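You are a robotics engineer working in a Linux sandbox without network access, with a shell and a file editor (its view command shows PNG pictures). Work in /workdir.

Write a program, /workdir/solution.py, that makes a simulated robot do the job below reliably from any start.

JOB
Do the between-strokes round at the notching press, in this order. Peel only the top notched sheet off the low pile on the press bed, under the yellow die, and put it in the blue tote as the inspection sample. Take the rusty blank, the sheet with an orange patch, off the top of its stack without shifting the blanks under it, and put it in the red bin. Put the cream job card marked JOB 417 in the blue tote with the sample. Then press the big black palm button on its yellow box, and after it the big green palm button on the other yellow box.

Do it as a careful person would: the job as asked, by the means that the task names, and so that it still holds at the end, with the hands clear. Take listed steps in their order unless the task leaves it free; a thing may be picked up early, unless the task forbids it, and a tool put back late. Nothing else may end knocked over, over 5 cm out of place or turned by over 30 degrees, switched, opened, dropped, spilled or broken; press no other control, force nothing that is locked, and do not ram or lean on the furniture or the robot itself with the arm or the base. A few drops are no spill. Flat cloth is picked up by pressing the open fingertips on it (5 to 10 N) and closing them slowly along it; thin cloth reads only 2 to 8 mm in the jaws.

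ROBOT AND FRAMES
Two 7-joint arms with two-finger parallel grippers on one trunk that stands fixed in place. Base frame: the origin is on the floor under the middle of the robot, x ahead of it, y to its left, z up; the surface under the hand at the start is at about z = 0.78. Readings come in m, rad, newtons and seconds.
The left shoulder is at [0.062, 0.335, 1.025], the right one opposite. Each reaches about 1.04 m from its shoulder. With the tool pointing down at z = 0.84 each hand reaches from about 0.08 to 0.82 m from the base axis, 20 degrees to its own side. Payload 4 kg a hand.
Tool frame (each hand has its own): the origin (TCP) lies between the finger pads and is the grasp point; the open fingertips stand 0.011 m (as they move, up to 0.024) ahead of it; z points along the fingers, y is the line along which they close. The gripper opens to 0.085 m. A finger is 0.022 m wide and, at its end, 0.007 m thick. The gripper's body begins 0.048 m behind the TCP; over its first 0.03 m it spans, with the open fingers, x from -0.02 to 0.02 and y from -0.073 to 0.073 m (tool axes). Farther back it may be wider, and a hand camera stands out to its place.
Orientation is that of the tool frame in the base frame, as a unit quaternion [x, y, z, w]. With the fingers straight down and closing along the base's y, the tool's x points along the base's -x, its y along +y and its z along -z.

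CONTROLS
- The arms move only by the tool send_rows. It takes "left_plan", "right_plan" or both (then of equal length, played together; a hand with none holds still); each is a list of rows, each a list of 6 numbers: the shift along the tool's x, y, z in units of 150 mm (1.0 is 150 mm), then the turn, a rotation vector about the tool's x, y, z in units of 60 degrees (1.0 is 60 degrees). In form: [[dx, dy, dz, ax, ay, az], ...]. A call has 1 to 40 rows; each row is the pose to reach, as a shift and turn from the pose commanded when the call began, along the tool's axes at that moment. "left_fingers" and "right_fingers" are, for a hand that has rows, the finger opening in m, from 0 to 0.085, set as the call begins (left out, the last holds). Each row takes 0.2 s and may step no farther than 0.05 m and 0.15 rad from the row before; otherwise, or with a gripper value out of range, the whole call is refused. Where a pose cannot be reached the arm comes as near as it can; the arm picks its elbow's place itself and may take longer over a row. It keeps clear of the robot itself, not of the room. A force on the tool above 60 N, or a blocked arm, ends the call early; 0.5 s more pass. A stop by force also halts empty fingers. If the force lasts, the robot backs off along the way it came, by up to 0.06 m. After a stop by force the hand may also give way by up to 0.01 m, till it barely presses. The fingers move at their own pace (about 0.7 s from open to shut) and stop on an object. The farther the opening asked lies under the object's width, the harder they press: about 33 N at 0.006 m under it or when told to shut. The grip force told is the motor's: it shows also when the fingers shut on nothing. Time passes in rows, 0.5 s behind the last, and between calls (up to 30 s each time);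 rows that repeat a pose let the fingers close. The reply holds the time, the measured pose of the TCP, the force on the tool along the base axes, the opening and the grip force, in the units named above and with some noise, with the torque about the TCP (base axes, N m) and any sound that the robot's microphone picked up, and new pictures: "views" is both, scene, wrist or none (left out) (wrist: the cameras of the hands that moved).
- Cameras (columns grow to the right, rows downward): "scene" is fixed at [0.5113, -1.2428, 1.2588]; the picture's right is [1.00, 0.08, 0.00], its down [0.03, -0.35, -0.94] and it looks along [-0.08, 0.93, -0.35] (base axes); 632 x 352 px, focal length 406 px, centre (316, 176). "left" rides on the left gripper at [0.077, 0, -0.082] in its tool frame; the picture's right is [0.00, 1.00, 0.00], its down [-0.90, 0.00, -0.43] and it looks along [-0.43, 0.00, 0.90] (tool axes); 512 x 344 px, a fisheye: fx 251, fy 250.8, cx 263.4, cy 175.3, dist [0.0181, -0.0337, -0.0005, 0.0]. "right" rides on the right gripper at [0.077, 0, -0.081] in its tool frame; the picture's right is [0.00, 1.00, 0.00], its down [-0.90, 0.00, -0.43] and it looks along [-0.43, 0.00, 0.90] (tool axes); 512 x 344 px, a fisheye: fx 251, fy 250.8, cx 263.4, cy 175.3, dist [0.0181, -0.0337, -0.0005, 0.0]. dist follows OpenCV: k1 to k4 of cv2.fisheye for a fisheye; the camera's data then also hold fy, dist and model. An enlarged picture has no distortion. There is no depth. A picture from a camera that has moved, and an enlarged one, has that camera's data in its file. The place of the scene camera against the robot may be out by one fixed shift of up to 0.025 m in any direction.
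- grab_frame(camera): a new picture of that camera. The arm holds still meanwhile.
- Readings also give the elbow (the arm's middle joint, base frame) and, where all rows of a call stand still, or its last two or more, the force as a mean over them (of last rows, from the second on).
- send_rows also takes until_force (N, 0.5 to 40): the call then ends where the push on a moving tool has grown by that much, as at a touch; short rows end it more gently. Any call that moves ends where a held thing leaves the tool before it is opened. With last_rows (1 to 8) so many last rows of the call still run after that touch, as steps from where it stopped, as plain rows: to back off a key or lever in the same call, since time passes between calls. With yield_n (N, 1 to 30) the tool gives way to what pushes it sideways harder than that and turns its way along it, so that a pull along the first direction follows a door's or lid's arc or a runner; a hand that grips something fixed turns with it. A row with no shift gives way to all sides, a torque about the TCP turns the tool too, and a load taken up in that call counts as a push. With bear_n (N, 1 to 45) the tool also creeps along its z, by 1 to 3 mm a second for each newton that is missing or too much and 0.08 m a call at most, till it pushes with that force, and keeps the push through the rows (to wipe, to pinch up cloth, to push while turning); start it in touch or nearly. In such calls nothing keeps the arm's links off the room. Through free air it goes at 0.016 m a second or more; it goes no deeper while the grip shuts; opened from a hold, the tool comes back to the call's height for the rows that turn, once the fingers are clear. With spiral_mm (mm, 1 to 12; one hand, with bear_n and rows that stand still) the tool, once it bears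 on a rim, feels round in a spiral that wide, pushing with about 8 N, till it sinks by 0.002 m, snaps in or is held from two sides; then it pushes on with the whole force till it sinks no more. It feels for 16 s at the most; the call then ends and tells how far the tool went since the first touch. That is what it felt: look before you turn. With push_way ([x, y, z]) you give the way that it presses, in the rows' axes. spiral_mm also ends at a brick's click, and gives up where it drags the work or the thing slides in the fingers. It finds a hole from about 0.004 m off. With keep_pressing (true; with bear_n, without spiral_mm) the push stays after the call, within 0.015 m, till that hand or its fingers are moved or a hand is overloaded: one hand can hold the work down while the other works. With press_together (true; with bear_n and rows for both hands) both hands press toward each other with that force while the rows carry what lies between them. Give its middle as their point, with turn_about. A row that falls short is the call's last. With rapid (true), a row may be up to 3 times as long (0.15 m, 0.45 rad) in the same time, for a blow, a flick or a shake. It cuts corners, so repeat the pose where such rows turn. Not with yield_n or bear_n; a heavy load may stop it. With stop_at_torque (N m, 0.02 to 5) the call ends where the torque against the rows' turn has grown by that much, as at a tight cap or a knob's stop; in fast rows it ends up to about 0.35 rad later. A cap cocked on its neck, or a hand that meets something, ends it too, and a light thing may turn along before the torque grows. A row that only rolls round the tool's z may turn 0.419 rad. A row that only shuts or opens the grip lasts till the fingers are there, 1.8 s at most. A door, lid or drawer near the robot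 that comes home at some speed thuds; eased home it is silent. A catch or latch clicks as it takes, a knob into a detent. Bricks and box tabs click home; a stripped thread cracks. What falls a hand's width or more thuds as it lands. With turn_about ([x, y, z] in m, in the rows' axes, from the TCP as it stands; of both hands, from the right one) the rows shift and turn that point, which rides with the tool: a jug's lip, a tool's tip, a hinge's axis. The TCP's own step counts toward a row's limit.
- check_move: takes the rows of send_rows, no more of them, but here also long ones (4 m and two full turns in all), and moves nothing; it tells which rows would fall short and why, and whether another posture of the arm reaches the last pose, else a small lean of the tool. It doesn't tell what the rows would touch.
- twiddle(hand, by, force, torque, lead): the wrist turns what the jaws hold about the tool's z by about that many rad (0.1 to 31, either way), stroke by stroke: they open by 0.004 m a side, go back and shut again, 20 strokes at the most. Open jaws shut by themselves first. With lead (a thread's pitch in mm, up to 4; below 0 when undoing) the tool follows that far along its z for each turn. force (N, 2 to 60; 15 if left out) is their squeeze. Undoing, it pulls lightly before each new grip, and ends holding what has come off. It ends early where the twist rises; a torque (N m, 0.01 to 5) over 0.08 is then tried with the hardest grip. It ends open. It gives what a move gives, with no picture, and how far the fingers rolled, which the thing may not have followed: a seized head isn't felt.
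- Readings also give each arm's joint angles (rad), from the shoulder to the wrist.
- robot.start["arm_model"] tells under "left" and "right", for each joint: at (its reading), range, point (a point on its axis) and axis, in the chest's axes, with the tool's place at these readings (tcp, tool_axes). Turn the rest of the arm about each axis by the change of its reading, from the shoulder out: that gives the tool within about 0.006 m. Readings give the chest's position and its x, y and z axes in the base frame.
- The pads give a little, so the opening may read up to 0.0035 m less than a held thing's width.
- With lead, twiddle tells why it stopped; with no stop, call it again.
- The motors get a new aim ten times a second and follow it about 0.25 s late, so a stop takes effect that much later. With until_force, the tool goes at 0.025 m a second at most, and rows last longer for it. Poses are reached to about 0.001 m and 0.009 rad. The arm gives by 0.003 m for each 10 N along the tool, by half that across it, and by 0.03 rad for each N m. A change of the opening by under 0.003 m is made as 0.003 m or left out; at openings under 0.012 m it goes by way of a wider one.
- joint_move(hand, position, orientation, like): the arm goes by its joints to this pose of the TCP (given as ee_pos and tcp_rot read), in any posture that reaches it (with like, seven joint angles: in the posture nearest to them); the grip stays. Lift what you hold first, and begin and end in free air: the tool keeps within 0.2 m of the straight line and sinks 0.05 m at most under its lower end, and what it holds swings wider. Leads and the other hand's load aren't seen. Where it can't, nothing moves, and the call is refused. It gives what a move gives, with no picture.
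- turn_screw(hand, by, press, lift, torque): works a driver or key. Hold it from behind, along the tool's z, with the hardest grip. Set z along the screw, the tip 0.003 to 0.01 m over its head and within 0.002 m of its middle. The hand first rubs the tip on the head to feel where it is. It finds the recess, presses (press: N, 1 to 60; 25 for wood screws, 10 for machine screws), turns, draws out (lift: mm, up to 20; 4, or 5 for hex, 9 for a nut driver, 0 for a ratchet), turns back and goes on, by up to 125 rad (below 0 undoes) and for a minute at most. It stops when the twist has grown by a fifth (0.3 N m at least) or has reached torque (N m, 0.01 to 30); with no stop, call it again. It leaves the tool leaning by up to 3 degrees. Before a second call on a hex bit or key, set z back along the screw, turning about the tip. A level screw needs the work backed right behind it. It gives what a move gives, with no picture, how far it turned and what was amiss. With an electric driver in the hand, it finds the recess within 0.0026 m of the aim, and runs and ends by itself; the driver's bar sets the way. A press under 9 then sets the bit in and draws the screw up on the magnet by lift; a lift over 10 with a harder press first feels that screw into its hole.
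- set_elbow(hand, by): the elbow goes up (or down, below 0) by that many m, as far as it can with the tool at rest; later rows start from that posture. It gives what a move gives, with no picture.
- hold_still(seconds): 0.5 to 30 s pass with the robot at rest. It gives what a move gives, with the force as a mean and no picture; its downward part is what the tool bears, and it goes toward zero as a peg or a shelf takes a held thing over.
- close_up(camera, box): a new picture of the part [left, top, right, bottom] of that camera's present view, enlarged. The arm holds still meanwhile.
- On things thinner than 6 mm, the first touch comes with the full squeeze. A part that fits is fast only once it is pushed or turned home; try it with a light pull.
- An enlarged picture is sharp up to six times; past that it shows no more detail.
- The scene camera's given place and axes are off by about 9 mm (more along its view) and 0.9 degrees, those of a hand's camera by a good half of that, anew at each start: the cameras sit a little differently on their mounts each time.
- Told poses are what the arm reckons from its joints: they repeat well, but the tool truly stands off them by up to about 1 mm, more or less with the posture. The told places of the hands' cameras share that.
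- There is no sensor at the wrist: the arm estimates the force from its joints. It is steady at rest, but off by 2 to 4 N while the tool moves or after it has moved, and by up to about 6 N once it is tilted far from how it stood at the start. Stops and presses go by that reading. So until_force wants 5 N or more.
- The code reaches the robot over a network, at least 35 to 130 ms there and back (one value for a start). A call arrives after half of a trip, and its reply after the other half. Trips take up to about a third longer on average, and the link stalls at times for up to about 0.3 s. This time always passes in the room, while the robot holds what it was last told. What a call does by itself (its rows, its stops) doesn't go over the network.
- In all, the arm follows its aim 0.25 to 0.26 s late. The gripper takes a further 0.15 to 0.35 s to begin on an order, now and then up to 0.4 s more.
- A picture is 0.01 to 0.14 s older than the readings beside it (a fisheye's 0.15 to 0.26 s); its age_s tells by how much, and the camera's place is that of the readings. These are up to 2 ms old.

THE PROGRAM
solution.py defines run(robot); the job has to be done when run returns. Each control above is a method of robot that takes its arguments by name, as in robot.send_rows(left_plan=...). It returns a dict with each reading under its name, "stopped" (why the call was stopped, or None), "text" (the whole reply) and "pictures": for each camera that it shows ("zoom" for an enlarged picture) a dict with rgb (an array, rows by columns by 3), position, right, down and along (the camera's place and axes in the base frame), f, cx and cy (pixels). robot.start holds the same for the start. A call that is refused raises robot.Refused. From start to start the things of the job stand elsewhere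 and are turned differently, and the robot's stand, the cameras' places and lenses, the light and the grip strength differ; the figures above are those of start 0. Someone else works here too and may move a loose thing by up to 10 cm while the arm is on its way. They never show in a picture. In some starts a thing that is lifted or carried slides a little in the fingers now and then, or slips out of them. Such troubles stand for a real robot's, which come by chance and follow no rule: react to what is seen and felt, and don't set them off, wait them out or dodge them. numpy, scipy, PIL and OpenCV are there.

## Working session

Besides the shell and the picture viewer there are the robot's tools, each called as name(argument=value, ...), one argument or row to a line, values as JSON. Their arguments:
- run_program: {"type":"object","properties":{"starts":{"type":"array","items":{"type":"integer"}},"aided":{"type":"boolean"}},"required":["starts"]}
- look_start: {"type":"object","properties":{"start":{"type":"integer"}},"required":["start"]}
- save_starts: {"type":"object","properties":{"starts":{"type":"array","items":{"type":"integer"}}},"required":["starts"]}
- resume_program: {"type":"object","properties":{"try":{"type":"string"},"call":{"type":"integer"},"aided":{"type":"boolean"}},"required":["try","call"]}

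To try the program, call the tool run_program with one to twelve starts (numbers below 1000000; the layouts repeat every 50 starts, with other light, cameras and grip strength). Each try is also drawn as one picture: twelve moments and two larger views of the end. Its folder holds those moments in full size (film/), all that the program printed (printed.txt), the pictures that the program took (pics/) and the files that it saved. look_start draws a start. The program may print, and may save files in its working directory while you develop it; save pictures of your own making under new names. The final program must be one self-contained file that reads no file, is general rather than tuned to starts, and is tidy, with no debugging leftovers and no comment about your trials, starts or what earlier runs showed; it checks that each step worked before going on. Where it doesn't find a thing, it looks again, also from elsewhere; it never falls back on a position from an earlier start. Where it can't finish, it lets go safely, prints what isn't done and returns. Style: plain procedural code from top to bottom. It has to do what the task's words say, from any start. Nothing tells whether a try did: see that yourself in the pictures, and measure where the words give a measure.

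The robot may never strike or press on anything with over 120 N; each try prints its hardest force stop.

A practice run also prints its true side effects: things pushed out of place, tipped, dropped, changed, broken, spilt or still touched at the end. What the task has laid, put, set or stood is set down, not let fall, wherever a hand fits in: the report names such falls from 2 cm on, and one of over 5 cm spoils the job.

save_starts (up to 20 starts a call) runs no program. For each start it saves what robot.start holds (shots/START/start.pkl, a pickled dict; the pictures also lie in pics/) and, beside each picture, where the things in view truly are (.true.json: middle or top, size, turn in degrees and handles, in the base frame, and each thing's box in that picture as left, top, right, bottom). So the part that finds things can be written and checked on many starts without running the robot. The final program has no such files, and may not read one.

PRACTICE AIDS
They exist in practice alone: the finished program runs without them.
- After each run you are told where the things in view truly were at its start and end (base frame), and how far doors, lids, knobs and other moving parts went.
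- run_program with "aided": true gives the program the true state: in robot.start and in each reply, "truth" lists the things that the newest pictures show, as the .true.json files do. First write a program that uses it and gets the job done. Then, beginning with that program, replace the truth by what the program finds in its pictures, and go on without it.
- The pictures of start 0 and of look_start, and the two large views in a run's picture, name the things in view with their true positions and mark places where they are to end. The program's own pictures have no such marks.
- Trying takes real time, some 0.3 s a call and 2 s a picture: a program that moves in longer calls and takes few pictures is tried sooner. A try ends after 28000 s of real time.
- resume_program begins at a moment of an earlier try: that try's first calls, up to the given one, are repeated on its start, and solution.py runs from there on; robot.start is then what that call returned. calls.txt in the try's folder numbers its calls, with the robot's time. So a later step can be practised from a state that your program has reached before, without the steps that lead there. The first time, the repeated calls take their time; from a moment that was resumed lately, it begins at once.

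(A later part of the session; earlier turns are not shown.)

```bash
cd /workdir; cat src/p3.py
```

```text
# ---------------------------------------------------------------- taking a flat thing

def facing(flat, angle):
    """The flat's centre, its own heading nearest to angle, and its size along and across that."""
    at, long_side = places[flat["name"]]
    quarters = round((angle - long_side) / 90)
    length, width = flat["size"][::-1] if quarters % 2 else flat["size"]
    return at, long_side + 90 * quarters, length, width


def grip_pose(grip, far_edge, angle, tilt, pitch=None, spare=0.0):
    """Tool pose with the flat tilted up about its far edge and the pads sloping by pitch.

    The near edge rests on the lower pad and the upper fingertip on the flat's face,
    with the jaws spare wider than that.
    """
    pads = tilted(angle, tilt if pitch is None else pitch)
    skew = np.radians(grip["skew"])
    along, across = pads @ [np.cos(skew), np.sin(skew), 0], pads[:, 2] * grip["roll"]
    gape = 0.0 if pitch is None else grip["depth"] * np.tan(np.radians(pitch - tilt))
    near_edge = far_edge + tilted(angle, tilt) @ [-grip["length"], grip["offset"], 0]
    tip = near_edge + pads @ [grip["depth"] - 0.011 * abs(np.sin(skew)), 0.012 * np.sin(skew), (gape - spare) / 2]
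    return tip - along * tip_ahead(gape), np.column_stack([np.cross(across, along), across, along])


def jaw_gape(grip):
    return grip["depth"] * np.tan(np.radians(grip["pitch"])) + JAW_PLAY


def view_pose(flat, at, angle):
    """Pose from which the hand's camera sees the whole flat, also once it is slid out."""
    back = facing(flat, angle)[2] / 2 + flat["standoff"]
    return at - back * heading(angle) + 0.11 * UP, camera_up(angle, flat["lean"])


def slide_pose(flat, at, angle):
    """Pose that puts both fingertips on the flat, well over its support."""
    rotation = camera_up(angle, flat["lean"])
    return at + flat["spot"] * heading(angle) - rotation @ [-0.011, 0, tip_ahead(flat["spread"])], rotation


def pinch_way(grip, at, angle):
    """Poses from the side of the overhanging flat to the pinch."""
    pinch = grip_pose(grip, at + heading(angle) * grip["length"] / 2, angle, 0, grip["pitch"], JAW_PLAY)
    back = pinch[0] - (grip["depth"] + 0.01) * tilted(angle, grip["pitch"])[:, 0] + 0.005 * UP
    return [(back + 0.09 * UP, pinch[1]), (back, pinch[1]), raised(pinch, 0.005), pinch]


def taking_way(flat, grip, remaining):
    """The poses to look at the flat, slide it by remaining and pinch it, and their clearance."""
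    at, angle, _, _ = facing(flat, grip["angle"])
    view, slide = view_pose(flat, at, angle), slide_pose(flat, at, angle)
    back = -remaining * heading(angle)
    pinch = [raised(view, 0.04)] + pinch_way(grip, at + back, angle)
    gap = min(clearance([view, slide, (slide[0] + back, slide[1])], flat["spread"], target="bench"),
              clearance(between(view, pinch, 0.03, 0.3), jaw_gape(grip)))
    return [view, slide] + pinch, gap


def grip_choices(flat, wanted, remaining):
    """(cost, grip, way) of the pinches at one edge that keep clear; off its middle only where that is cheaper."""
    _, angle, length, width = facing(flat, wanted)
    choices = []
    for skew, roll in itertools.product((0, 20, 40, 60), (1, -1)):
        cheapest = np.inf
        for offset, pitch in itertools.product((0, -0.1, 0.1, -0.2, 0.2, -0.3, 0.3), flat["pitches"]):
            cost = 0.004 * (pitch - flat["pitches"][0]) ** 3 + 0.05 * skew + 6 * abs(offset)
            if cost < cheapest:
                grip = dict(angle=angle, length=length, width=width, depth=flat["depth"],
                            pitch=pitch, roll=roll, skew=skew * roll, offset=offset * width)
                way, gap = taking_way(flat, grip, remaining)
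                if cost + crowding(gap) < cheapest:
                    cheapest = cost + crowding(gap)
                    choices.append((cheapest, grip, way))
    return choices


def plan_grip(flat, box, angles, remaining):
    """The easiest grip, if any, with its hand and way, with which the flat can also be set down in the box."""
    choices = [choice for angle in angles for choice in grip_choices(flat, angle, remaining)]
    best = np.inf, None, None
    for (cost, grip, way), hand in itertools.product(sorted(choices, key=lambda choice: choice[0]), SIDE):
        way = [overhead(hand, way[0])] + way
        arm = postures(hand, way) if cost + 1.8 < best[0] and hand in flat["hands"] else []
        placings = plan_placings(dict(grip, hand=hand), box) if arm and cost + arm[0][0] + 1.2 < best[0] else []
        if placings and cost + arm[0][0] + placings[0][0] < best[0]:
            best = cost + arm[0][0] + placings[0][0], dict(grip, hand=hand), way
    note("GRIP", best[1] and [best[1][k] for k in "hand angle pitch roll skew offset".split()], best[0])
    return best[1:]


def unmoved(name, before, distance):
    at, angle = places[name]
    return np.linalg.norm(at - before[0]) < distance and abs(angle - before[1]) < 8


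def inspect(flat):
    """Measure the flat, and the boxes near it, from close by."""
    hand = flat["hands"][0]
    at, angle, _, _ = facing(flat, 0)
    view = raised(view_pose(flat, at, angle), 0.02)
    use_only(hand)
    travel(hand, [overhead(hand, view), view])
    locate([look(hand)], (TOTE, BIN))
    move(hand, [view])
    find_at_home(look(hand), flat, angle)


def approach(flat, box):
    """Bring a hand to where it sees the flat closely; returns a grip that suits things as they lie now."""
    name = flat["name"]
    for _ in range(4):
        planned = places[name]
        grip, way = plan_grip(flat, box, flat["edges"], flat["slide"])
        if not grip:
            inspect(flat)
            continue
        hand = grip["hand"]
        use_only(hand)
        travel(hand, way)
        locate([look(hand)], [TOTE, BIN] + [CARD] * (flat is CARD))
        way, gap = taking_way(flat, grip, flat["slide"])
        if not unmoved(name, planned, 0.03) or gap < 0.001:
            continue
        move(hand, way[:1], fingers=flat["spread"])
        if not find_at_home(look(hand), flat, grip["angle"]):
            search(name, flat, flat["hands"])
        elif taking_way(flat, grip, flat["slide"])[1] > 0.001:
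            return grip
    raise RuntimeError(f"no way was found to take the {name}")


def slide_to(hand, flat, goal, angle):
    """Press the fingertips on the flat and draw it to the goal, turning it to the heading."""
    at, now, _, _ = facing(flat, angle)
    pose = slide_pose(flat, at, now)
    end = slide_pose(flat, goal + 0.003 * (goal - at) / np.linalg.norm(goal - at), angle)
    move(hand, [(pose[0] - 0.03 * heading(now) + 0.04 * UP, pose[1]), raised(pose, 0.01)], settle=2)
    touch(hand, pose, 0.005, 0.006)
    push = dict(bear_n=flat["press"], push_way=(pose[1].T @ -UP).tolist(), settle=2)
    send(hand, [(tool(hand)[0], pose[1])], **push)
    send(hand, [(tool(hand)[0] + end[0] - pose[0], end[1])], step=0.004, **push)
    send(hand, [(tool(hand)[0] + 0.025 * UP, end[1])], step=0.015, settle=0)


def draw_out(hand, flat, home, angle):
    """Slide the flat until it squarely overhangs the support on which it lay at home; tells whether it does."""
    goal = home - flat["slide"] * heading(angle)
    for _ in range(6):
        at, now, _, _ = facing(flat, angle)
        along, across, _ = (at - goal) @ turned(UP, angle)
        if abs(along) < 0.0025 and abs(across) < 0.008 and abs(now - angle) < 4:
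            return True
        slide_to(hand, flat, goal, angle)
        move(hand, [view_pose(flat, home, angle)])
        remember(flat["name"], goal + 0.3 * (at - goal), places[flat["name"]][1] + 0.8 * (angle - now))
        view = look(hand)
        locate([view], (TOTE, BIN))
        if not find_flat(view, flat, angle, NEAR) and not find_astray(view, flat, home, angle):
            break
    return False


def pinch_up(hand, flat, grip):
    """Close the jaws on the overhanging edge and tilt the flat up into them; tells whether it is held."""
    at, angle, length, _ = facing(flat, grip["angle"])
    way = pinch_way(grip, at, angle)
    move(hand, [raised(tool(hand), 0.04)] + way[:2], fingers=jaw_gape(grip))
    move(hand, way[2:3], step=0.01)
    # The upper fingertip holds the flat down, or the closing jaws would squirt it away.
    sink = touch(hand, way[3], 0.003, 0.007) - flat["preload"]
    pressed = raised(way[3], sink)
    send(hand, [pressed], settle=2)
    send(hand, [pressed], start=pressed, fingers=0, settle=2)
    far_edge, pitch = at + heading(angle) * length / 2, grip["pitch"]
    if flat["name"] == CARD["name"]:
        # Tilted slowly, the card would push its light block along.
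        arc = [grip_pose(grip, far_edge + 0.02 * (UP - heading(angle)), angle, pitch)]
        call("send_rows", **{hand + "_plan": as_rows(pressed, arc * 3)}, rapid=True)
    else:
        arc = [grip_pose(grip, far_edge + 0.004 * share * heading(angle) + (1 - share) * sink * UP,
                         angle, pitch * share, pitch) for share in np.arange(1, 17) / 16]
        send(hand, arc, start=pressed)
    if holding(hand) and opening(hand) < flat["thickest"]:
        return True
    if opening(hand) >= flat["thickest"]:
        send(hand, arc[len(arc) // 4:][::-1], step=0.01)
    send(hand, [tool(hand)], fingers=jaw_gape(grip), settle=3)
    send(hand, [(tool(hand)[0] + way[1][0] - way[3][0], way[1][1]), way[0]], step=0.015)
    return False


def find_again(flat, grip, home):
    """Measure the flat on its support, where it lay at home; tells whether it is there."""
    hand, angle = grip["hand"], grip["angle"]
    view = view_pose(flat, home, angle)
    use_only(hand)
    travel(hand, [overhead(hand, view), view] + pinch_way(grip, home - flat["slide"] * heading(angle), angle))
    move(hand, [view], fingers=flat["spread"])
    return find_astray(look(hand), flat, home, angle)


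# ---------------------------------------------------------------- fetching a flat that fell on the bench

def fallen(flat):
    """The flat as it is to be found and handled on the bench."""
    return dict(flat, top=BENCH + 0.002, bottom=BENCH, foot=flat["size"], colour="white", rounding=0.002,
                least=0.8, edges=(120,), hands=list(SIDE), lean=75, spot=0, spread=min(flat["size"][1] - 0.026, 0.085),
                slide=0)


def sweep_gap(flat, start, end):
    """How closely the flat, once under way, passes anything on the bench between two places."""
    outline = itertools.product(*(np.linspace(-side / 2, side / 2, 9) for side in flat["size"]), [0], [0])
    path = between((start[0], turned(UP, start[1])), [(end[0], turned(UP, end[1]))], 0.015, 0.2)
    return swept_gap(np.array(list(outline)), path[1:] or path, "bench")


def plan_drag(flat, start, end):
    """The easiest hand, if any, side of the flat and way with which it is slid between two places."""
    best = np.inf, None
    for side, hand in itertools.product((0, 90, 180, 270), SIDE):
        ends = [slide_pose(flat, at, angle + side) for at, angle in (start, end)]
        cost = crowding(clearance(between(ends[0], ends, 0.02, 0.2), flat["spread"], target="bench"))
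        way = [overhead(hand, ends[0]), *ends]
        arm = postures(hand, way) if cost < best[0] else []
        if arm and cost + arm[0][0] < best[0]:
            best = cost + arm[0][0], (hand, side, way)
    return best[1]


def next_drag(flat, goal):
    """The next place on the flat's way to the goal, which may lead round a corner, and the drag to it."""
    start = places[flat["name"]]
    field = level_grid(places["black"][0] * [1, 1, 0] + [-0.11, 0, goal[0][2]], 0, (0.3, 1.2), 0.02).reshape(-1, 3)
    detours = np.linalg.norm(field - start[0], axis=1) + np.linalg.norm(field - goal[0], axis=1)
    stops = [goal, *itertools.product(field[np.argsort(detours)[:400]], np.linspace(start[1], goal[1], 3))]
    for margin, stop in itertools.product((0.006, 0, -0.006), stops):
        if sweep_gap(flat, start, stop) > margin and sweep_gap(flat, stop, goal) > margin:
            drag = plan_drag(flat, start, stop)
            if drag and plan_drag(flat, stop, goal):
                return stop, drag
    raise RuntimeError(f"the fallen {flat['name']} cannot be slid to the bench's edge")


def edge_grip(flat, box):
    """A place between the palm buttons where a corner of the flat stands out over the bench, and a grip for it."""
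    name, (at, now), angle = flat["name"], places[flat["name"]], flat["edges"][0]
    ends = [now + (angle + turn - now + 90) % 180 - 90 for turn in (0, 90)]
    for y, end in itertools.product((-0.18, -0.2, -0.16, -0.23), sorted(ends, key=lambda end: abs(end - now))):
        places[name] = at, end
        _, _, length, width = facing(flat, angle)
        corner = places["black"][0] * [1, 1, 0] + [BENCH_EDGE + flat["overhang"], y, flat["top"]]
        goal = places[name] = corner + length / 2 * heading(angle) + 0.2 * width * heading(angle + 90), end
        grip = sweep_gap(flat, goal, goal) > 0.006 and plan_grip(flat, box, [angle], 0)[0]
        places[name] = at, now
        if grip:
            return goal, grip
    raise RuntimeError(f"there is no room to take the fallen {name}")


def fetch(flat, box):
    """Find the flat on the bench and slide it to the edge; returns its place there and a grip."""
    name = flat["name"]
    locate([search(name, flat, flat["hands"])], (CORK, TOTE, BIN))
    goal, grip = edge_grip(flat, box)
    for _ in range(6):
        if unmoved(name, goal, 0.02):
            return goal[0], grip
        stop, (hand, side, way) = next_drag(flat, goal)
        note("FETCH", places[name], goal, stop, hand, side)
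        use_only(hand)
        travel(hand, way)
        move(hand, way[:1], fingers=flat["spread"])
        slide_to(hand, flat, stop[0], stop[1] + side)
        remember(name, *stop)
        locate([search(name, flat, [hand] + flat["hands"])], (CORK, TOTE, BIN))
    raise RuntimeError(f"the fallen {name} would not slide")


# ---------------------------------------------------------------- setting it down

def placing_way(grip, box, quarter, tilt):
    """Poses from above the box to the flat's far edge on its floor, and the way out."""
    at, long_side = places[box["name"]]
    angle = long_side + 90 * quarter
    reach = min(box["floor"][quarter % 2] / 2 - 0.007, grip["length"] / 2 + 0.05)
    slack = (box["floor"][1 - quarter % 2] - grip["width"]) / 2 - 0.008
    aside = np.clip(grip["skew"] * 0.0008, -slack, slack)
    far_edge = at * [1, 1, 0] + (BENCH + 0.004) * UP + reach * heading(angle) + aside * heading(angle + 90)
    entry = far_edge - min(0.035, reach) * heading(angle)
    steep = max(tilt, 80)
    above, down = grip_pose(grip, entry, angle, steep), grip_pose(grip, far_edge, angle, tilt)
    out = down[0] - (grip["depth"] + 0.015) * tilted(angle, tilt)[:, 0], down[1]
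    return [raised(above, 1.17 - above[0][2]), raised(above, box["top"] - BENCH + 0.025), raised(above, 0.05),
            raised(down, 0.035), down, out, raised(out, 0.1)]


def plan_placings(grip, box):
    """(cost, grip as the flat will lie, side of the box, tilt), cheapest first."""
    flipped = dict(grip, roll=-grip["roll"], skew=-grip["skew"], offset=-grip["offset"])
    options = []
    for quarter, (extra, held) in itertools.product(range(4), ((0, grip), (1, flipped))):
        along, across = box["floor"][::-1] if quarter % 2 else box["floor"]
        if grip["length"] > along - 0.01 or grip["width"] > across - 0.02:
            continue
        costs = {}
        for tilt in range(34, 83, 4):
            way = placing_way(held, box, quarter, tilt)
            costs[tilt] = tilt / 40 + crowding(min(clearance(between(way[1], way[2:5], 0.02, 0.1), 0),
                                                   clearance(between(way[4], way[4:], 0.02, 0.1), 0.016)))
        for tilt in sorted(costs, key=costs.get)[:4:3]:
            arm = np.isfinite(costs[tilt]) and postures(grip["hand"], placing_way(held, box, quarter, tilt))
            if arm:
                options.append((costs[tilt] + extra + arm[0][0], held, quarter, tilt))
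    return sorted(options, key=lambda option: option[0])


def hover(grip, box, options):
    """Bring the held flat over the box, wherever that stands now; returns the placing way."""
    hand, name = grip["hand"], box["name"]
    for _ in range(4):
        planned = places[name]
        if not options:
            raise RuntimeError(f"the {name} is out of reach")
        _, held, quarter, tilt = options[0]
        note("PUT", quarter, tilt, held["roll"] == grip["roll"], [round(float(o[0]), 2) for o in options])
        travel(hand, placing_way(held, box, quarter, tilt))
        if name not in locate([look(hand)], [box]):
            search(name, box, [hand])
            travel(hand, placing_way(held, box, quarter, tilt))
        if unmoved(name, planned, 0.02):
            return placing_way(held, box, quarter, tilt)
        options = plan_placings(grip, box)
    raise RuntimeError(f"the {name} would not stay in its place")


def set_down(hand, way):
    """Stand the held flat on its far edge, leaning over, and let it go; it may have slid out a little."""
    move(hand, way[1:4], settle=0)
    lift = touch(hand, way[4], 0.033, 0.012)
    send(hand, [tool(hand)], fingers=0.016, settle=3)
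    move(hand, [raised(pose, max(lift, 0)) for pose in way[5:]], step=0.015)
    move(hand, way[:1])


def carry(flat, grip, box, options):
    """Lift the held flat clear and set it down in the box; tells whether it stayed in the jaws until there."""
    hand = grip["hand"]
    for _ in range(3):
        try:
            rise(hand, -heading(grip["angle"]) * (0.02 if flat is SHEET else 0))
            set_down(hand, hover(grip, box, options))
            return True
        except RuntimeError as trouble:
            note("TROUBLE", trouble)
            if not holding(hand):
                at, angle = places[box["name"]]
                inside = np.all(np.abs((tool(hand)[0] - at) @ turned(UP, angle))[:2] < np.divide(box["mouth"], 2))
                rise(hand)
                return inside
    raise RuntimeError(f"the {flat['name']} could not be set down")


def seen_in(hand, flat, box):
    """Look for the flat in the box, from elsewhere too if need be."""
    if lies_in(look(hand), flat, box):
        return True
    for pitch in (70, 100):
        travel(hand, [(places[box["name"]][0] + 0.2 * UP, camera_up(0, pitch))])
        if lies_in(look(hand), flat, box):
            return True
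    return False


def transfer(thing, box):
    """Take the flat thing, and only that, set it down in the box and see that it lies there."""
    flat, grip = thing, approach(thing, box)
    home, grip["angle"], _, _ = facing(flat, grip["angle"])
    for _ in range(5):
        hand, state["grip"] = grip["hand"], grip
        if draw_out(hand, flat, home, grip["angle"]):
            options = plan_placings(grip, box)
            if pinch_up(hand, flat, grip) and carry(flat, grip, box, options) and seen_in(hand, thing, box):
                return
        if not find_again(flat, grip, home):
            flat = fallen(thing)
            home, grip = fetch(flat, box)
            if not find_again(flat, grip, home):
                break
    raise RuntimeError(f"the {flat['name']} slipped and could not be taken again")


# ---------------------------------------------------------------- the palm buttons

def button_poses(colour):
    """Poses to look at the button and to touch it with the shut fingers, turned clear of the boxes."""
    top = places[colour][0] * [1, 1, 0] + (BUTTON_TOP + tip_ahead(0)) * UP
    angle = max((0, 30, -30, 60, -60, 90, -90), key=lambda angle: min(
        clearance([(top - 0.008 * UP, camera_up(angle, 90))], 0, target=colour), 0.02))
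    return (top - 0.02 * heading(angle) + 0.12 * UP, camera_up(angle, 90)), (top, camera_up(angle, 90))


def push_home(hand, top):
    """Press down in small steps until the button has clicked and sinks no more; tells whether it clicked."""
    aim = raised(top, 0.006)
    move(hand, [raised(top, 0.05), aim], fingers=0, settle=4)
    idle = state["reply"][hand + "_wrist_force"][2]
    clicked = False
    for depth in np.arange(0.002, 0.028, 0.003):
        height = tool(hand)[0][2]
        stopped = send(hand, [raised(top, -depth)], start=aim)
        aim = raised(top, -depth)
        clicked = clicked or "click" in state["reply"]["text"]
        force = state["reply"][hand + "_wrist_force"][2] - idle
        if stopped or force > 45 or clicked and force > 10 and height - tool(hand)[0][2] < 0.001:
            break
    send(hand, [raised(top, 0.03)], step=0.02, start=None if stopped else aim)
    return clicked


def press_button(colour):
    hand = "left" if places[colour][0][1] > 0 else "right"
    use_only(hand)
    for _ in range(3):
        view, top = button_poses(colour)
        travel(hand, [overhead(hand, view), view, top])
        move(hand, [view], fingers=0.085)
        if colour not in locate([look(hand)], (TOTE, BIN, BUTTON_BOX)):
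            search(colour, BUTTON_BOX, [hand])
        elif push_home(hand, button_poses(colour)[1]):
            rise(hand)
            return
    raise RuntimeError(f"the {colour} palm button did not click")


# ---------------------------------------------------------------- the round

def let_go():
    """Lay whatever a hand still holds on the bare bench, and take both hands up."""
    for hand in SIDE:
        rise(hand)
        if holding(hand) and "grip" in state:
            spot = dict(name=hand + " spot", top=BENCH + 0.04, floor=(0.22, 0.22))
            for _, held, quarter, tilt in plan_placings(state["grip"], spot)[:1]:
                way = placing_way(held, spot, quarter, tilt)
                travel(hand, way)
                set_down(hand, way)


def run(robot):
    state.clear()
    places.clear()
    state.update(robot=robot, reply=robot.start, mounts={hand: np.zeros(6) for hand in SIDE})
    steps = [("the notched sheet into the blue tote", transfer, SHEET, TOTE),
             ("the rusty blank into the red bin", transfer, BLANK, BIN),
             ("the job card into the blue tote", transfer, CARD, TOTE),
             ("pressing the black palm button", press_button, "black"),
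             ("pressing the green palm button", press_button, "green")]
    try:
        survey()
        while steps:
            _, action, *things = steps[0]
            action(*things)
            del steps[0]
        print("The round is done.")
    except (RuntimeError, robot.Refused) as trouble:
        note("FAILED", trouble)
        print(f"Stopped: {trouble}. Not done: {'; '.join(step[0] for step in steps)}.")
        try:
            let_go()
        except (RuntimeError, robot.Refused) as further:
            print(f"The hands could not be cleared: {further}.")
```

```bash
cd /workdir; cat src/shim.py; echo ------; cat src/t7.py; echo ------; cat src/t9.py | tail -4; echo -----; cat dev/mk.sh; echo ----; cat dev/fr.py; echo ----; cat dev/plan.py; echo ----; cat /tmp/f.py; echo ---; cat /tmp/p.py; for f in pe lg after pk held; do echo "--- $f"; cat dev/$f.sh; done
```

```text
import builtins as _b, json as _json, sys as _sys
np.set_printoptions(precision=4, suppress=True, linewidth=200)
_LOG = open("log.txt", "w")
def note(*a): _b.print(*a, file=_LOG, flush=True)
_call = call
_N = [0]; _TRUTH = {}; _LAST = {}; _SEEN = {}
def call(control, **a):
    f = _sys._getframe(1); chain = []
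    while f and f.f_code.co_name != "run": chain.append(f.f_code.co_name); f = f.f_back
    try: r = _call(control, **a)
    except Exception as e:
        note("   REFUSED", control, str(e)[:200]); raise
    _N[0] += 1
    if control == "hold_still": return r
    h = a.get("hand") or a.get("camera") or ("left" if "left_plan" in a else "right")
    if h not in SIDE: h = "right"
    heard = [l for l in r["text"].split("\n") if l.startswith("heard")]
    note("%3d %5.1f %s %-10s" % (_N[0], r["clock"], h[0], control[:10]), "<".join(chain[:3]), np.array(r[h + "_ee_pos"]), "F", np.array(r[h + "_wrist_force"]), "w", r[h + "_width"], r[h + "_grip_force"],
         np.array(r[h + "_joint angles"]).round(1) if control == "joint_move" else "", (r["stopped"] or "").split(": ")[-1][:28], *heard)
    if "truth" in r and 0.0003 < r[h + "_width"] < 0.005:
        p, R = tool(h); ts = [t for t in r["truth"] if t["name"] in ("job card", "notched sheet", "rusty blank")]
        if ts:
            t = min(ts, key=lambda t: np.linalg.norm(t["centre"] - p)); note("      HELD", t["name"], (R.T @ (t["centre"] - p)).round(3))
    if "truth" in r: _SEEN.update({(t["name"], round(t["centre"][2], 2) if 0 else 0): t for t in sorted(r["truth"], key=lambda t: t["centre"][2])})
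    if "truth" in r and control in ("grab_frame", "close_up"):
        _TRUTH[_N[0]] = dict(who=chain[:4], truth=r["truth"]); _json.dump(_TRUTH, open("truth.json", "w"))
        for n in ("dispatch tote", "reject bin", "job card", "notched sheet", "rusty blank", "sanding block"):
            ts = [t for t in r["truth"] if t["name"] == n]
            if ts:
                t = max(ts, key=lambda t: t["centre"][2])
                if n in _LAST and np.linalg.norm(np.subtract(t["centre"], _LAST[n])) > 0.003: note("      TRUE", n, t["centre"], t["yaw"], "tilt", t["tilt"])
                _LAST[n] = t["centre"]
    return r

_remember = remember
def remember(name, at, angle):
    _remember(name, at, angle)
    t = _SEEN.get(({"blue tote": "dispatch tote", "red bin": "reject bin", "black": "black palm button", "green": "green palm button"}.get(name, name), 0))
    if t: note("      ERR", name, (1000 * (at - t["centre"])[:2]).round(1), round((angle - t.get("yaw", angle) + 45) % 90 - 45, 1))
------

_DROPPED = set(); _carry = carry; _transfer = transfer
def carry(flat, grip, box, options):
    """practice only: open the jaws somewhere in the first lift"""
    if flat["name"] in _DROPPED: return _carry(flat, grip, box, options)
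    _DROPPED.add(flat["name"]); hand = grip["hand"]
    rng = np.random.default_rng(int(state["robot"].start["pictures"]["left"]["f"] * 1000 + places["blue tote"][0][0] * 1e5 + len(_DROPPED)))
    now = tool(hand); clear = now[0] - heading(grip["angle"]) * (0.02 if flat is SHEET else 0) + 0.05 * UP, now[1]
    high = raised(clear, 0.11)
    poses = between(now, [raised(now, 0.02), clear, high, overhead(hand, high)], 0.035, 0.11)
    k = rng.integers(0, 3)
    if k: send(hand, poses[:k], settle=0)
    send(hand, poses[k:k + 4], step=0.05, fingers=0.005, settle=1)
    send(hand, [tool(hand)], fingers=0, settle=3)
    note("DROP", flat["name"], k, tool(hand)[0])
    rise(hand)
    return False
def transfer(flat, box):
    if flat["name"] in _WHICH:
        try: _transfer(flat, box); note("RECOVERED", flat["name"])
        except RuntimeError as e: note("FAILED", e)
def press_button(colour): pass
------
        try: _transfer(flat, box); note("RECOVERED", flat["name"])
        except RuntimeError as e: note("FAILED", e)
def press_button(colour): pass
_WHICH=["job card"]
-----
#!/bin/bash
cd /workdir/src
case $1 in
 dev) cat p1.py p2a.py p2b.py p3.py shim.py $2 > ../solution.py;;
 final) cat p1.py p2a.py p2b.py p3.py | grep -v '^ *note(' > ../solution.py;;
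esac
----
import sys,json,glob,re,types,time
import numpy as np,cv2
np.set_printoptions(precision=3,suppress=True,linewidth=200)
import os
SRC=[f for f in ['p1.py','p2a.py','p2b.py'] if os.path.exists('/workdir/src/'+f)]
exec(''.join(open('/workdir/src/'+f).read() for f in SRC))
VERB=[True]
def note(*a):
    if VERB[0]: print('   ',*a)
CAMR=np.column_stack([[0,1,0],[-0.9025,0,-0.4307],[-0.4307,0,0.9025]])
def frames(run):
    d='/workdir/runs/'+run
    T=json.load(open(d+'/truth.json')); keys=sorted(T,key=int)
    W={}
    for l in open(d+'/log.txt'):
        m=re.match(r' *(\d+) +[\d.]+ [lr] (grab_frame|close_up).* w (\S+)',l)
        if m: W[m[1]]=float(m[3])
    fs=[f for f in sorted(glob.glob(d+'/pics/*.png')) if '/000_' not in f]
    out=[]
    for f,k in [(d+'/pics/000_left.png',None),(d+'/pics/000_right.png',None)]+list(zip(fs,keys)):
        out.append(dict(file=f,hand=f.split('_')[-1][:-4],who=T[k]['who'] if k else ['survey'],truth=T[k]['truth'] if k else [],w=W.get(k,0.085)))
    return out
def load(fr):
    p=json.load(open(fr['file'][:-4]+'.json')); p['rgb']=cv2.imread(fr['file'])[:,:,::-1].copy(); h=fr['hand']
    R=np.column_stack([p['right'],p['down'],p['along']])@CAMR.T
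    state['reply']={h+'_ee_pos':np.array(p['position'])-R@[0.077,0,-0.082],h+'_tcp_rot':Rotation.from_matrix(R).as_quat(),h+'_width':fr['w']}
    state.setdefault('mounts',{}).setdefault(h,np.zeros(6))
    return as_view(h,p)
def mounts(run,fresh=False):
    f='/workdir/runs/'+run+'/mounts.json'
    state['mounts']={h:np.zeros(6) for h in SIDE}
    if os.path.exists(f) and not fresh:
        state['mounts']={h:np.array(v) for h,v in json.load(open(f)).items()}; return
    F=frames(run)
    for h in SIDE: calibrate(h,[load(x) for x in F if x['hand']==h and 'survey' in x['who']])
    json.dump({h:v.tolist() for h,v in state['mounts'].items()},open(f,'w'))
def runs(*pats): return [os.path.basename(os.path.dirname(d)) for p in pats for d in sorted(glob.glob('/workdir/runs/%s*/truth.json'%p))]
def top(truth,name):
    ts=[t for t in truth if t['name']==name]
    return max(ts,key=lambda t:t['centre'][2]) if ts else None
def save(f,im): cv2.imwrite(f,np.clip(im,0,255).astype(np.uint8)[:,:,::-1] if im.ndim==3 else np.clip(im,0,255).astype(np.uint8))
def tile(ims,cols):
    h=max(i.shape[0] for i in ims); w=max(i.shape[1] for i in ims); out=np.zeros(((len(ims)+cols-1)//cols*h,cols*w,3),np.float32)
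    for k,i in enumerate(ims): out[k//cols*h:k//cols*h+i.shape[0],k%cols*w:k%cols*w+i.shape[1]]=i
    return out
----
import sys,pickle,types,time
sys.path.insert(0,'/workdir')
from tab import truth
exec(''.join(open('/workdir/src/'+f).read() for f in ['p1.py','p2a.py','p2b.py','p3.py']))
np.set_printoptions(precision=3,suppress=True,linewidth=200)
note=lambda *a:None
NAMES={"blue tote":"dispatch tote","red bin":"reject bin","black":"black palm button","green":"green palm button"}
def setup(s):
    st=pickle.load(open(f'/workdir/shots/{s}/start.pkl','rb')); state.update(robot=types.SimpleNamespace(start=st),reply=dict(st)); places.clear()
    T=[t for v in truth(s).values() for t in v]
    for n,z in (("blue tote",.9),("red bin",.905),("black",.835),("green",.835),("job card",.812),("notched sheet",.787),("rusty blank",.8805)):
        t=max([t for t in T if t['name']==NAMES.get(n,n)],key=lambda t:t['centre'][2])
        places[n]=np.array([*t['centre'][:2],z]),t.get('yaw',0)+90*(n=='red bin')
    for h in SIDE: state['reply'][h+'_joint angles']=postures(h,[rest_pose(h)])[0][1]
----
exec(open('/workdir/dev/plan.py').read())
for s in range(int(sys.argv[1]),50,int(sys.argv[2])):
    setup(s); rng=np.random.default_rng(s); home=places['job card']; places['cork block']=np.array([*home[0][:2],0.81]),home[1]
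    f=fallen(CARD)
    while True:
        a=rng.uniform(-100,100); p=home[0]+heading(a)*rng.uniform(0.07,0.17); p[2]=0.782; st=p,home[1]+rng.normal()*25
        outline = np.array(list(itertools.product(*(np.linspace(-side / 2, side / 2, 9) for side in f["size"]), [0], [0])))
        if swept_gap(outline,[(p,turned(UP,st[1]))],"bench")>0 and p[0]>places['black'][0][0]-0.3: break
    places['job card']=st; t0=time.time(); r=''
    try:
        g,grip=edge_grip(f,TOTE); r='y %.2f %.0f %s r%d s%d o%.3f'%(g[0][1]-places['black'][0][1],g[1],grip['hand'][0],grip['roll'],grip['skew'],grip['offset'])
        stop,d=next_drag(f,g); r+=' %s %s %d'%('direct' if stop is g else 'via',d[0][0],d[1])
    except RuntimeError: r+=' NONE'
    print('%2d B%.3f card %s %.0f'%(s,places['black'][0][0],(p-places['black'][0])[:2],st[1]),r,'%.0fs'%(time.time()-t0),flush=True)
---
exec(open('/workdir/dev/plan.py').read())
for s in range(int(sys.argv[1]),50,2):
    setup(s); out=[]
    for flat,box in ((SHEET,TOTE),(BLANK,BIN),(CARD,TOTE)):
        t0=time.time(); g,way=plan_grip(flat,box,flat['edges'],flat['slide'])
        if not g: out.append('NONE'); continue
        t1=time.time(); o=plan_placings(g,box)[0]
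        out.append('%s a%-3d p%d r%2d s%3d o%3.0f g%2.0f q%d t%d%s (%.0f,%.1f)'%(g['hand'][0],g['angle'],g['pitch'],g['roll'],g['skew'],1000*g['offset'],1000*taking_way(flat,g,flat['slide'])[1],o[2],o[3],' F'[o[1]['roll']!=g['roll']],t1-t0,time.time()-t1))
    print('%2d'%s,' | '.join(out),flush=True)
--- pe
#!/bin/bash
# perception lines of a run
grep -E "^(MOUNT|QUALITY|EDGES|IN BOX|GRIP|PUT|FAILED|TROUBLE)|ERR|REFUSED|TRUE" /workdir/runs/$1/log.txt | sed 's/np.float64//g; s/\(\.[0-9][0-9][0-9]\)[0-9]*/\1/g; s/  */ /g; s/\[ /[/g' | awk '/^(QUALITY|EDGES)/{printf "%s", $0; next} {print}' | sed "s/QUALITY/Q/g; s/ERR [a-z ]*/ERR /; s/'//g" | cut -c1-170
--- lg
#!/bin/bash
# usage: lg.sh run from to
sed -n "${2:-1},${3:-999}p" /workdir/runs/$1/log.txt | sed 's/send_rows  send</ /; s/grab_frame/PIC/; s/joint_move swing</J /; s/stopped in row.*force on.*/FORCE/; s/np.float64//g; s/  */ /g; s/\[ /[/g' | cut -c1-190
--- after
#!/bin/bash
# log after the practice drop, short
sed -n '/^DROP/,$p' /workdir/runs/$1/log.txt | grep -vE "^(QUALITY|EDGES)|ERR (blue|red)" | sed 's/send_rows  send</ /; s/grab_frame/PIC/; s/joint_move joints_to<travel/J /; s/np.float64//g; s/array//g; s/F \[[^]]*\]//; s/  */ /g; s/\[ /[/g; s/\(\.[0-9][0-9][0-9]\)[0-9]*/\1/g' | cut -c1-${2:-150}
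--- pk
#!/bin/bash
# pinch and slide lines of runs
for r in /workdir/runs/$1*; do echo "== $(basename $r)"; grep -E "^GRIP|FAILED|TROUBLE|TRUE|pinch_up|left the tool|HELD" $r/log.txt | sed 's/send_rows  send</ /; s/np.float64//g; s/  */ /g; s/\[ /[/g; s/the force on the tool change/T/; s/<transfer//' | awk '/HELD/{if(p~/pinch_up/)print; p=$0; next} /move<pinch_up/{p=""; next} {print; p=$0}' | cut -c1-140 | head -${2:-999}; done
--- held
#!/bin/bash
# grip force and slide in the jaws along each carry
for d in "$@"; do for r in /workdir/runs/$d*; do echo "== $(basename $r)"; awk '/ w 0\.[0-9]+ /{for(i=1;i<=NF;i++) if($i=="w"){w=$(i+1);g=$(i+2)}; t=$2; l=($0~/left the tool/)} /HELD/{n=$2; s=$0; sub(/.*\[/,"",s); sub(/\]/,"",s); split(s,a," "); if(n!=p){printf "%s%s:", (p?"\n":""), n; p=n; t0=t; lg=-9; lz=9}; if((g-lg)^2>4 || (a[3]-lz)^2>0.000006 || l){printf " %.0fs[%sN %d,%d%s]", t-t0,g,a[1]*1000,a[3]*1000,(l?" LEFT":""); lg=g; lz=a[3]}} END{print ""}' $r/log.txt; done; done
```

```bash
cd /workdir; grep -l "left the tool" runs/04[4-9]*/log.txt runs/05[0-4]*/log.txt | while read f; do echo "== $f"; grep -B3 -A1 "left the tool" $f | sed 's/send_rows  send</ /; s/np.float64//g; s/  */ /g; s/\[ /[/g' | cut -c1-170 | head -12; done; ls runs | tail -30
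```

```text
== runs/044_start214/log.txt
122 276.2 l pinch_up<transfer [0.6164 0.1958 0.8833] F [0.7 2.4 12.7] w 0.0219 29.0 
123 280.3 l pinch_up<transfer [0.6364 0.1962 0.9466] F [-1.6 0.1 -0.5] w 0.0008 21.4 
 HELD rusty blank [-0.038 0. 0.047]
124 282.6 l move<rise [0.6145 0.1967 1.0306] F [-0.1 0.7 1.3] w 0.0 23.3 the held thing left the tool
TROUBLE the left hand did not arrive (stopped in row 4 (left hand): the held thing left the tool; the commanded pose is now the measured one)
125 284.8 l move<rise [0.5499 0.197 1.1303] F [-0.4 0.5 0.5] w 0.0 23.6 
== runs/046_start214/log.txt
 HELD rusty blank [-0.038 -0. 0.048]
 7 284.6 l send_rows send [0.6298 0.1962 1.0066] F [0.4 0. -0.8] w 0.0008 21.7 
 HELD rusty blank [-0.038 0. 0.048]
 8 285.8 l send_rows send [0.6238 0.1953 1.0164] F [0.1 1.9 -0.1] w 0.0 23.3 the held thing left the tool
== runs/048_start214/log.txt
 39 348.2 l move<pinch_up [0.6085 0.1997 0.8871] F [-0.9 1.4 0.3] w 0.0324 0.0 
 40 350.2 l touch<pinch_up [0.609 0.1994 0.8801] F [0.7 2.4 2.5] w 0.0327 0.9 the force on the tool change
 41 352.2 l pinch_up [0.6073 0.2007 0.8742] F [-2.7 0.2 5.9] w 0.034 3.1 
 42 353.1 l pinch_up [0.6077 0.201 0.8703] F [0. 0. 0.7] w 0.0 22.3 the held thing left the tool
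 43 357.1 l pinch_up [0.6312 0.1996 0.9464] F [-1.6 2.3 1.1] w 0.0 22.5 
== runs/051_start241/log.txt
131 284.4 l move<pinch_up [0.6188 0.2961 0.886 ] F [-3.1 1.9 2.4] w 0.0403 1.0 
132 286.0 l touch<pinch_up [0.618 0.2964 0.8822] F [-2.4 2. 1.7] w 0.0403 0.3 the force on the tool change
133 288.0 l pinch_up<transfer [0.6172 0.2952 0.8786] F [-9.3 3.6 9.7] w 0.0439 3.6 
134 289.2 l pinch_up<transfer [0.6177 0.296 0.8719] F [0.1 0.3 0.7] w 0.0 15.4 the held thing left the tool
135 293.3 l pinch_up<transfer [0.6397 0.2956 0.9443] F [-2.2 1.1 -0.7] w 0.0 15.6 
== runs/053_start222/log.txt
 ERR blue tote [-0.1 -0.6] 0.4
146 326.7 r move<set_down [0.3872 -0.5414 0.9129] F [2. -0.4 1.8] w 0.0009 14.9 
 HELD job card [-0.005 0.003 0.085]
147 332.4 r touch<set_down [0.3887 -0.5395 0.8658] F [1.5 -0.9 1.9] w 0.0 18.6 the held thing left the tool
148 334.1 r set_down<carry [0.3888 -0.5395 0.8658] F [1.5 -1. 2.3] w 0.0161 0.0 
== runs/053_start223/log.txt
 79 184.2 r move<rise [0.5506 -0.177 1.1308] F [-0.7 -0.1 -1. ] w 0.0007 7.1 
 HELD notched sheet [-0.003 -0. 0.039]
PUT 3 70 True [2.28, 2.73, 2.93, 3.32, 3.7, 3.9]
 80 185.7 r joint_move joints_to<travel<hover [0.5342 -0.284 1.1376] F [-0.5 0.6 1. ] w 0.0 1.2 [-0.4 0.2 -0.7 1.4 0.2 1.2 1.3] the held thing left the tool heard: thud
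TROUBLE the right arm was stopped on its way (stopped (right hand): the held thing left the tool; the commanded pose is now the measured one)
 82 186.7 r grab_frame look<seen_in<transfer [0.5343 -0.2803 1.1379] F [0.3 -0.1 1.1] w 0.0 22.8 
== runs/053_start241/log.txt
 82 191.2 r touch<pinch_up [0.7409 -0.1229 0.781 ] F [0.5 -1.1 3.9] w 0.0677 0.8 the force on the tool change
 83 192.5 r pinch_up<transfer [0.7411 -0.1224 0.7796] F [-1.6 -0.8 12.2] w 0.0691 4.8 
 84 194.6 r pinch_up<transfer [0.7437 -0.124 0.7877] F [-0.9 -3.1 19.9] w 0.0484 20.0 
 85 196.5 r pinch_up<transfer [0.7388 -0.1262 0.8163] F [0.5 -1.3 0.3] w 0.0 17.0 the held thing left the tool
 86 198.7 r pinch_up<transfer [0.7388 -0.1263 0.8161] F [0.5 -1.3 0.4] w 0.0677 0.0 
--
120 263.0 r touch<pinch_up [0.739 -0.125 0.7814] F [0. -1.3 1.6] w 0.0677 0.2 the force on the tool change
121 264.3 r pinch_up<transfer [0.7389 -0.1248 0.7796] F [0.4 -0.4 10.7] w 0.0691 4.5 
122 266.6 r pinch_up<transfer [0.7405 -0.1262 0.7881] F [-1.1 -2. 16.6] w 0.0468 20.2 
123 268.1 r pinch_up<transfer [0.7352 -0.1289 0.807 ] F [1. -2.4 -0.3] w 0.0 17.0 the held thing left the tool
124 270.4 r pinch_up<transfer [0.7354 -0.1287 0.8073] F [0.1 -2. -1. ] w 0.0671 0.0 
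--
== runs/054_start226/log.txt
133 320.8 r pinch_up<transfer [0.3535 -0.0096 0.8217] F [-2.9 -1.6 15.2] w 0.018 24.0 
134 321.9 r send_rows pinch_up<transfer [0.3564 -0.0108 0.8887] F [-0.8 -1.2 2.6] w 0.0024 18.5 
 HELD job card [-0.001 -0. 0.048]
135 323.7 r move<rise [0.3565 -0.0106 1.0204] F [-0.2 -1.9 1. ] w 0.0 19.8 the held thing left the tool
TROUBLE the right hand did not arrive (stopped in row 7 (right hand): the held thing left the tool; the commanded pose is now the measured one)
136 326.1 r move<rise [0.3562 -0.0101 1.1296] F [0.7 -0.2 0.2] w 0.0 19.2 
== runs/054_start231/log.txt
100 229.5 l pinch_up<transfer [0.617 0.1945 0.8847] F [-3.2 1.8 16.3] w 0.0204 44.2 
101 233.5 l pinch_up<transfer [0.637 0.1956 0.9462] F [-1.4 0.1 2.7] w 0.0008 36.7 
 HELD rusty blank [-0.038 0.001 0.047]
102 236.9 l move<rise [0.5492 0.196 1.1303] F [-0.7 0.2 3.1] w 0.0 34.3 the held thing left the tool
TROUBLE the left hand did not arrive (stopped in row 9 (left hand): the held thing left the tool; the commanded pose is now the measured one)
104 237.9 l grab_frame look<seen_in<transfer [0.5492 0.1959 1.1302] F [-1.1 0.7 3.1] w 0.0 34.6 
051_start242
052_start241
053_start214
053_start221
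053_start222
053_start223
053_start224
053_start241
054_start223
054_start225
054_start226
054_start227
054_start228
054_start229
054_start230
054_start231
055_start232
055_start233
055_start234
055_start235
055_start236
055_start237
055_start238
055_start239
055_start240
055_start243
056_start244
056_start245
056_start246
056_start247
```

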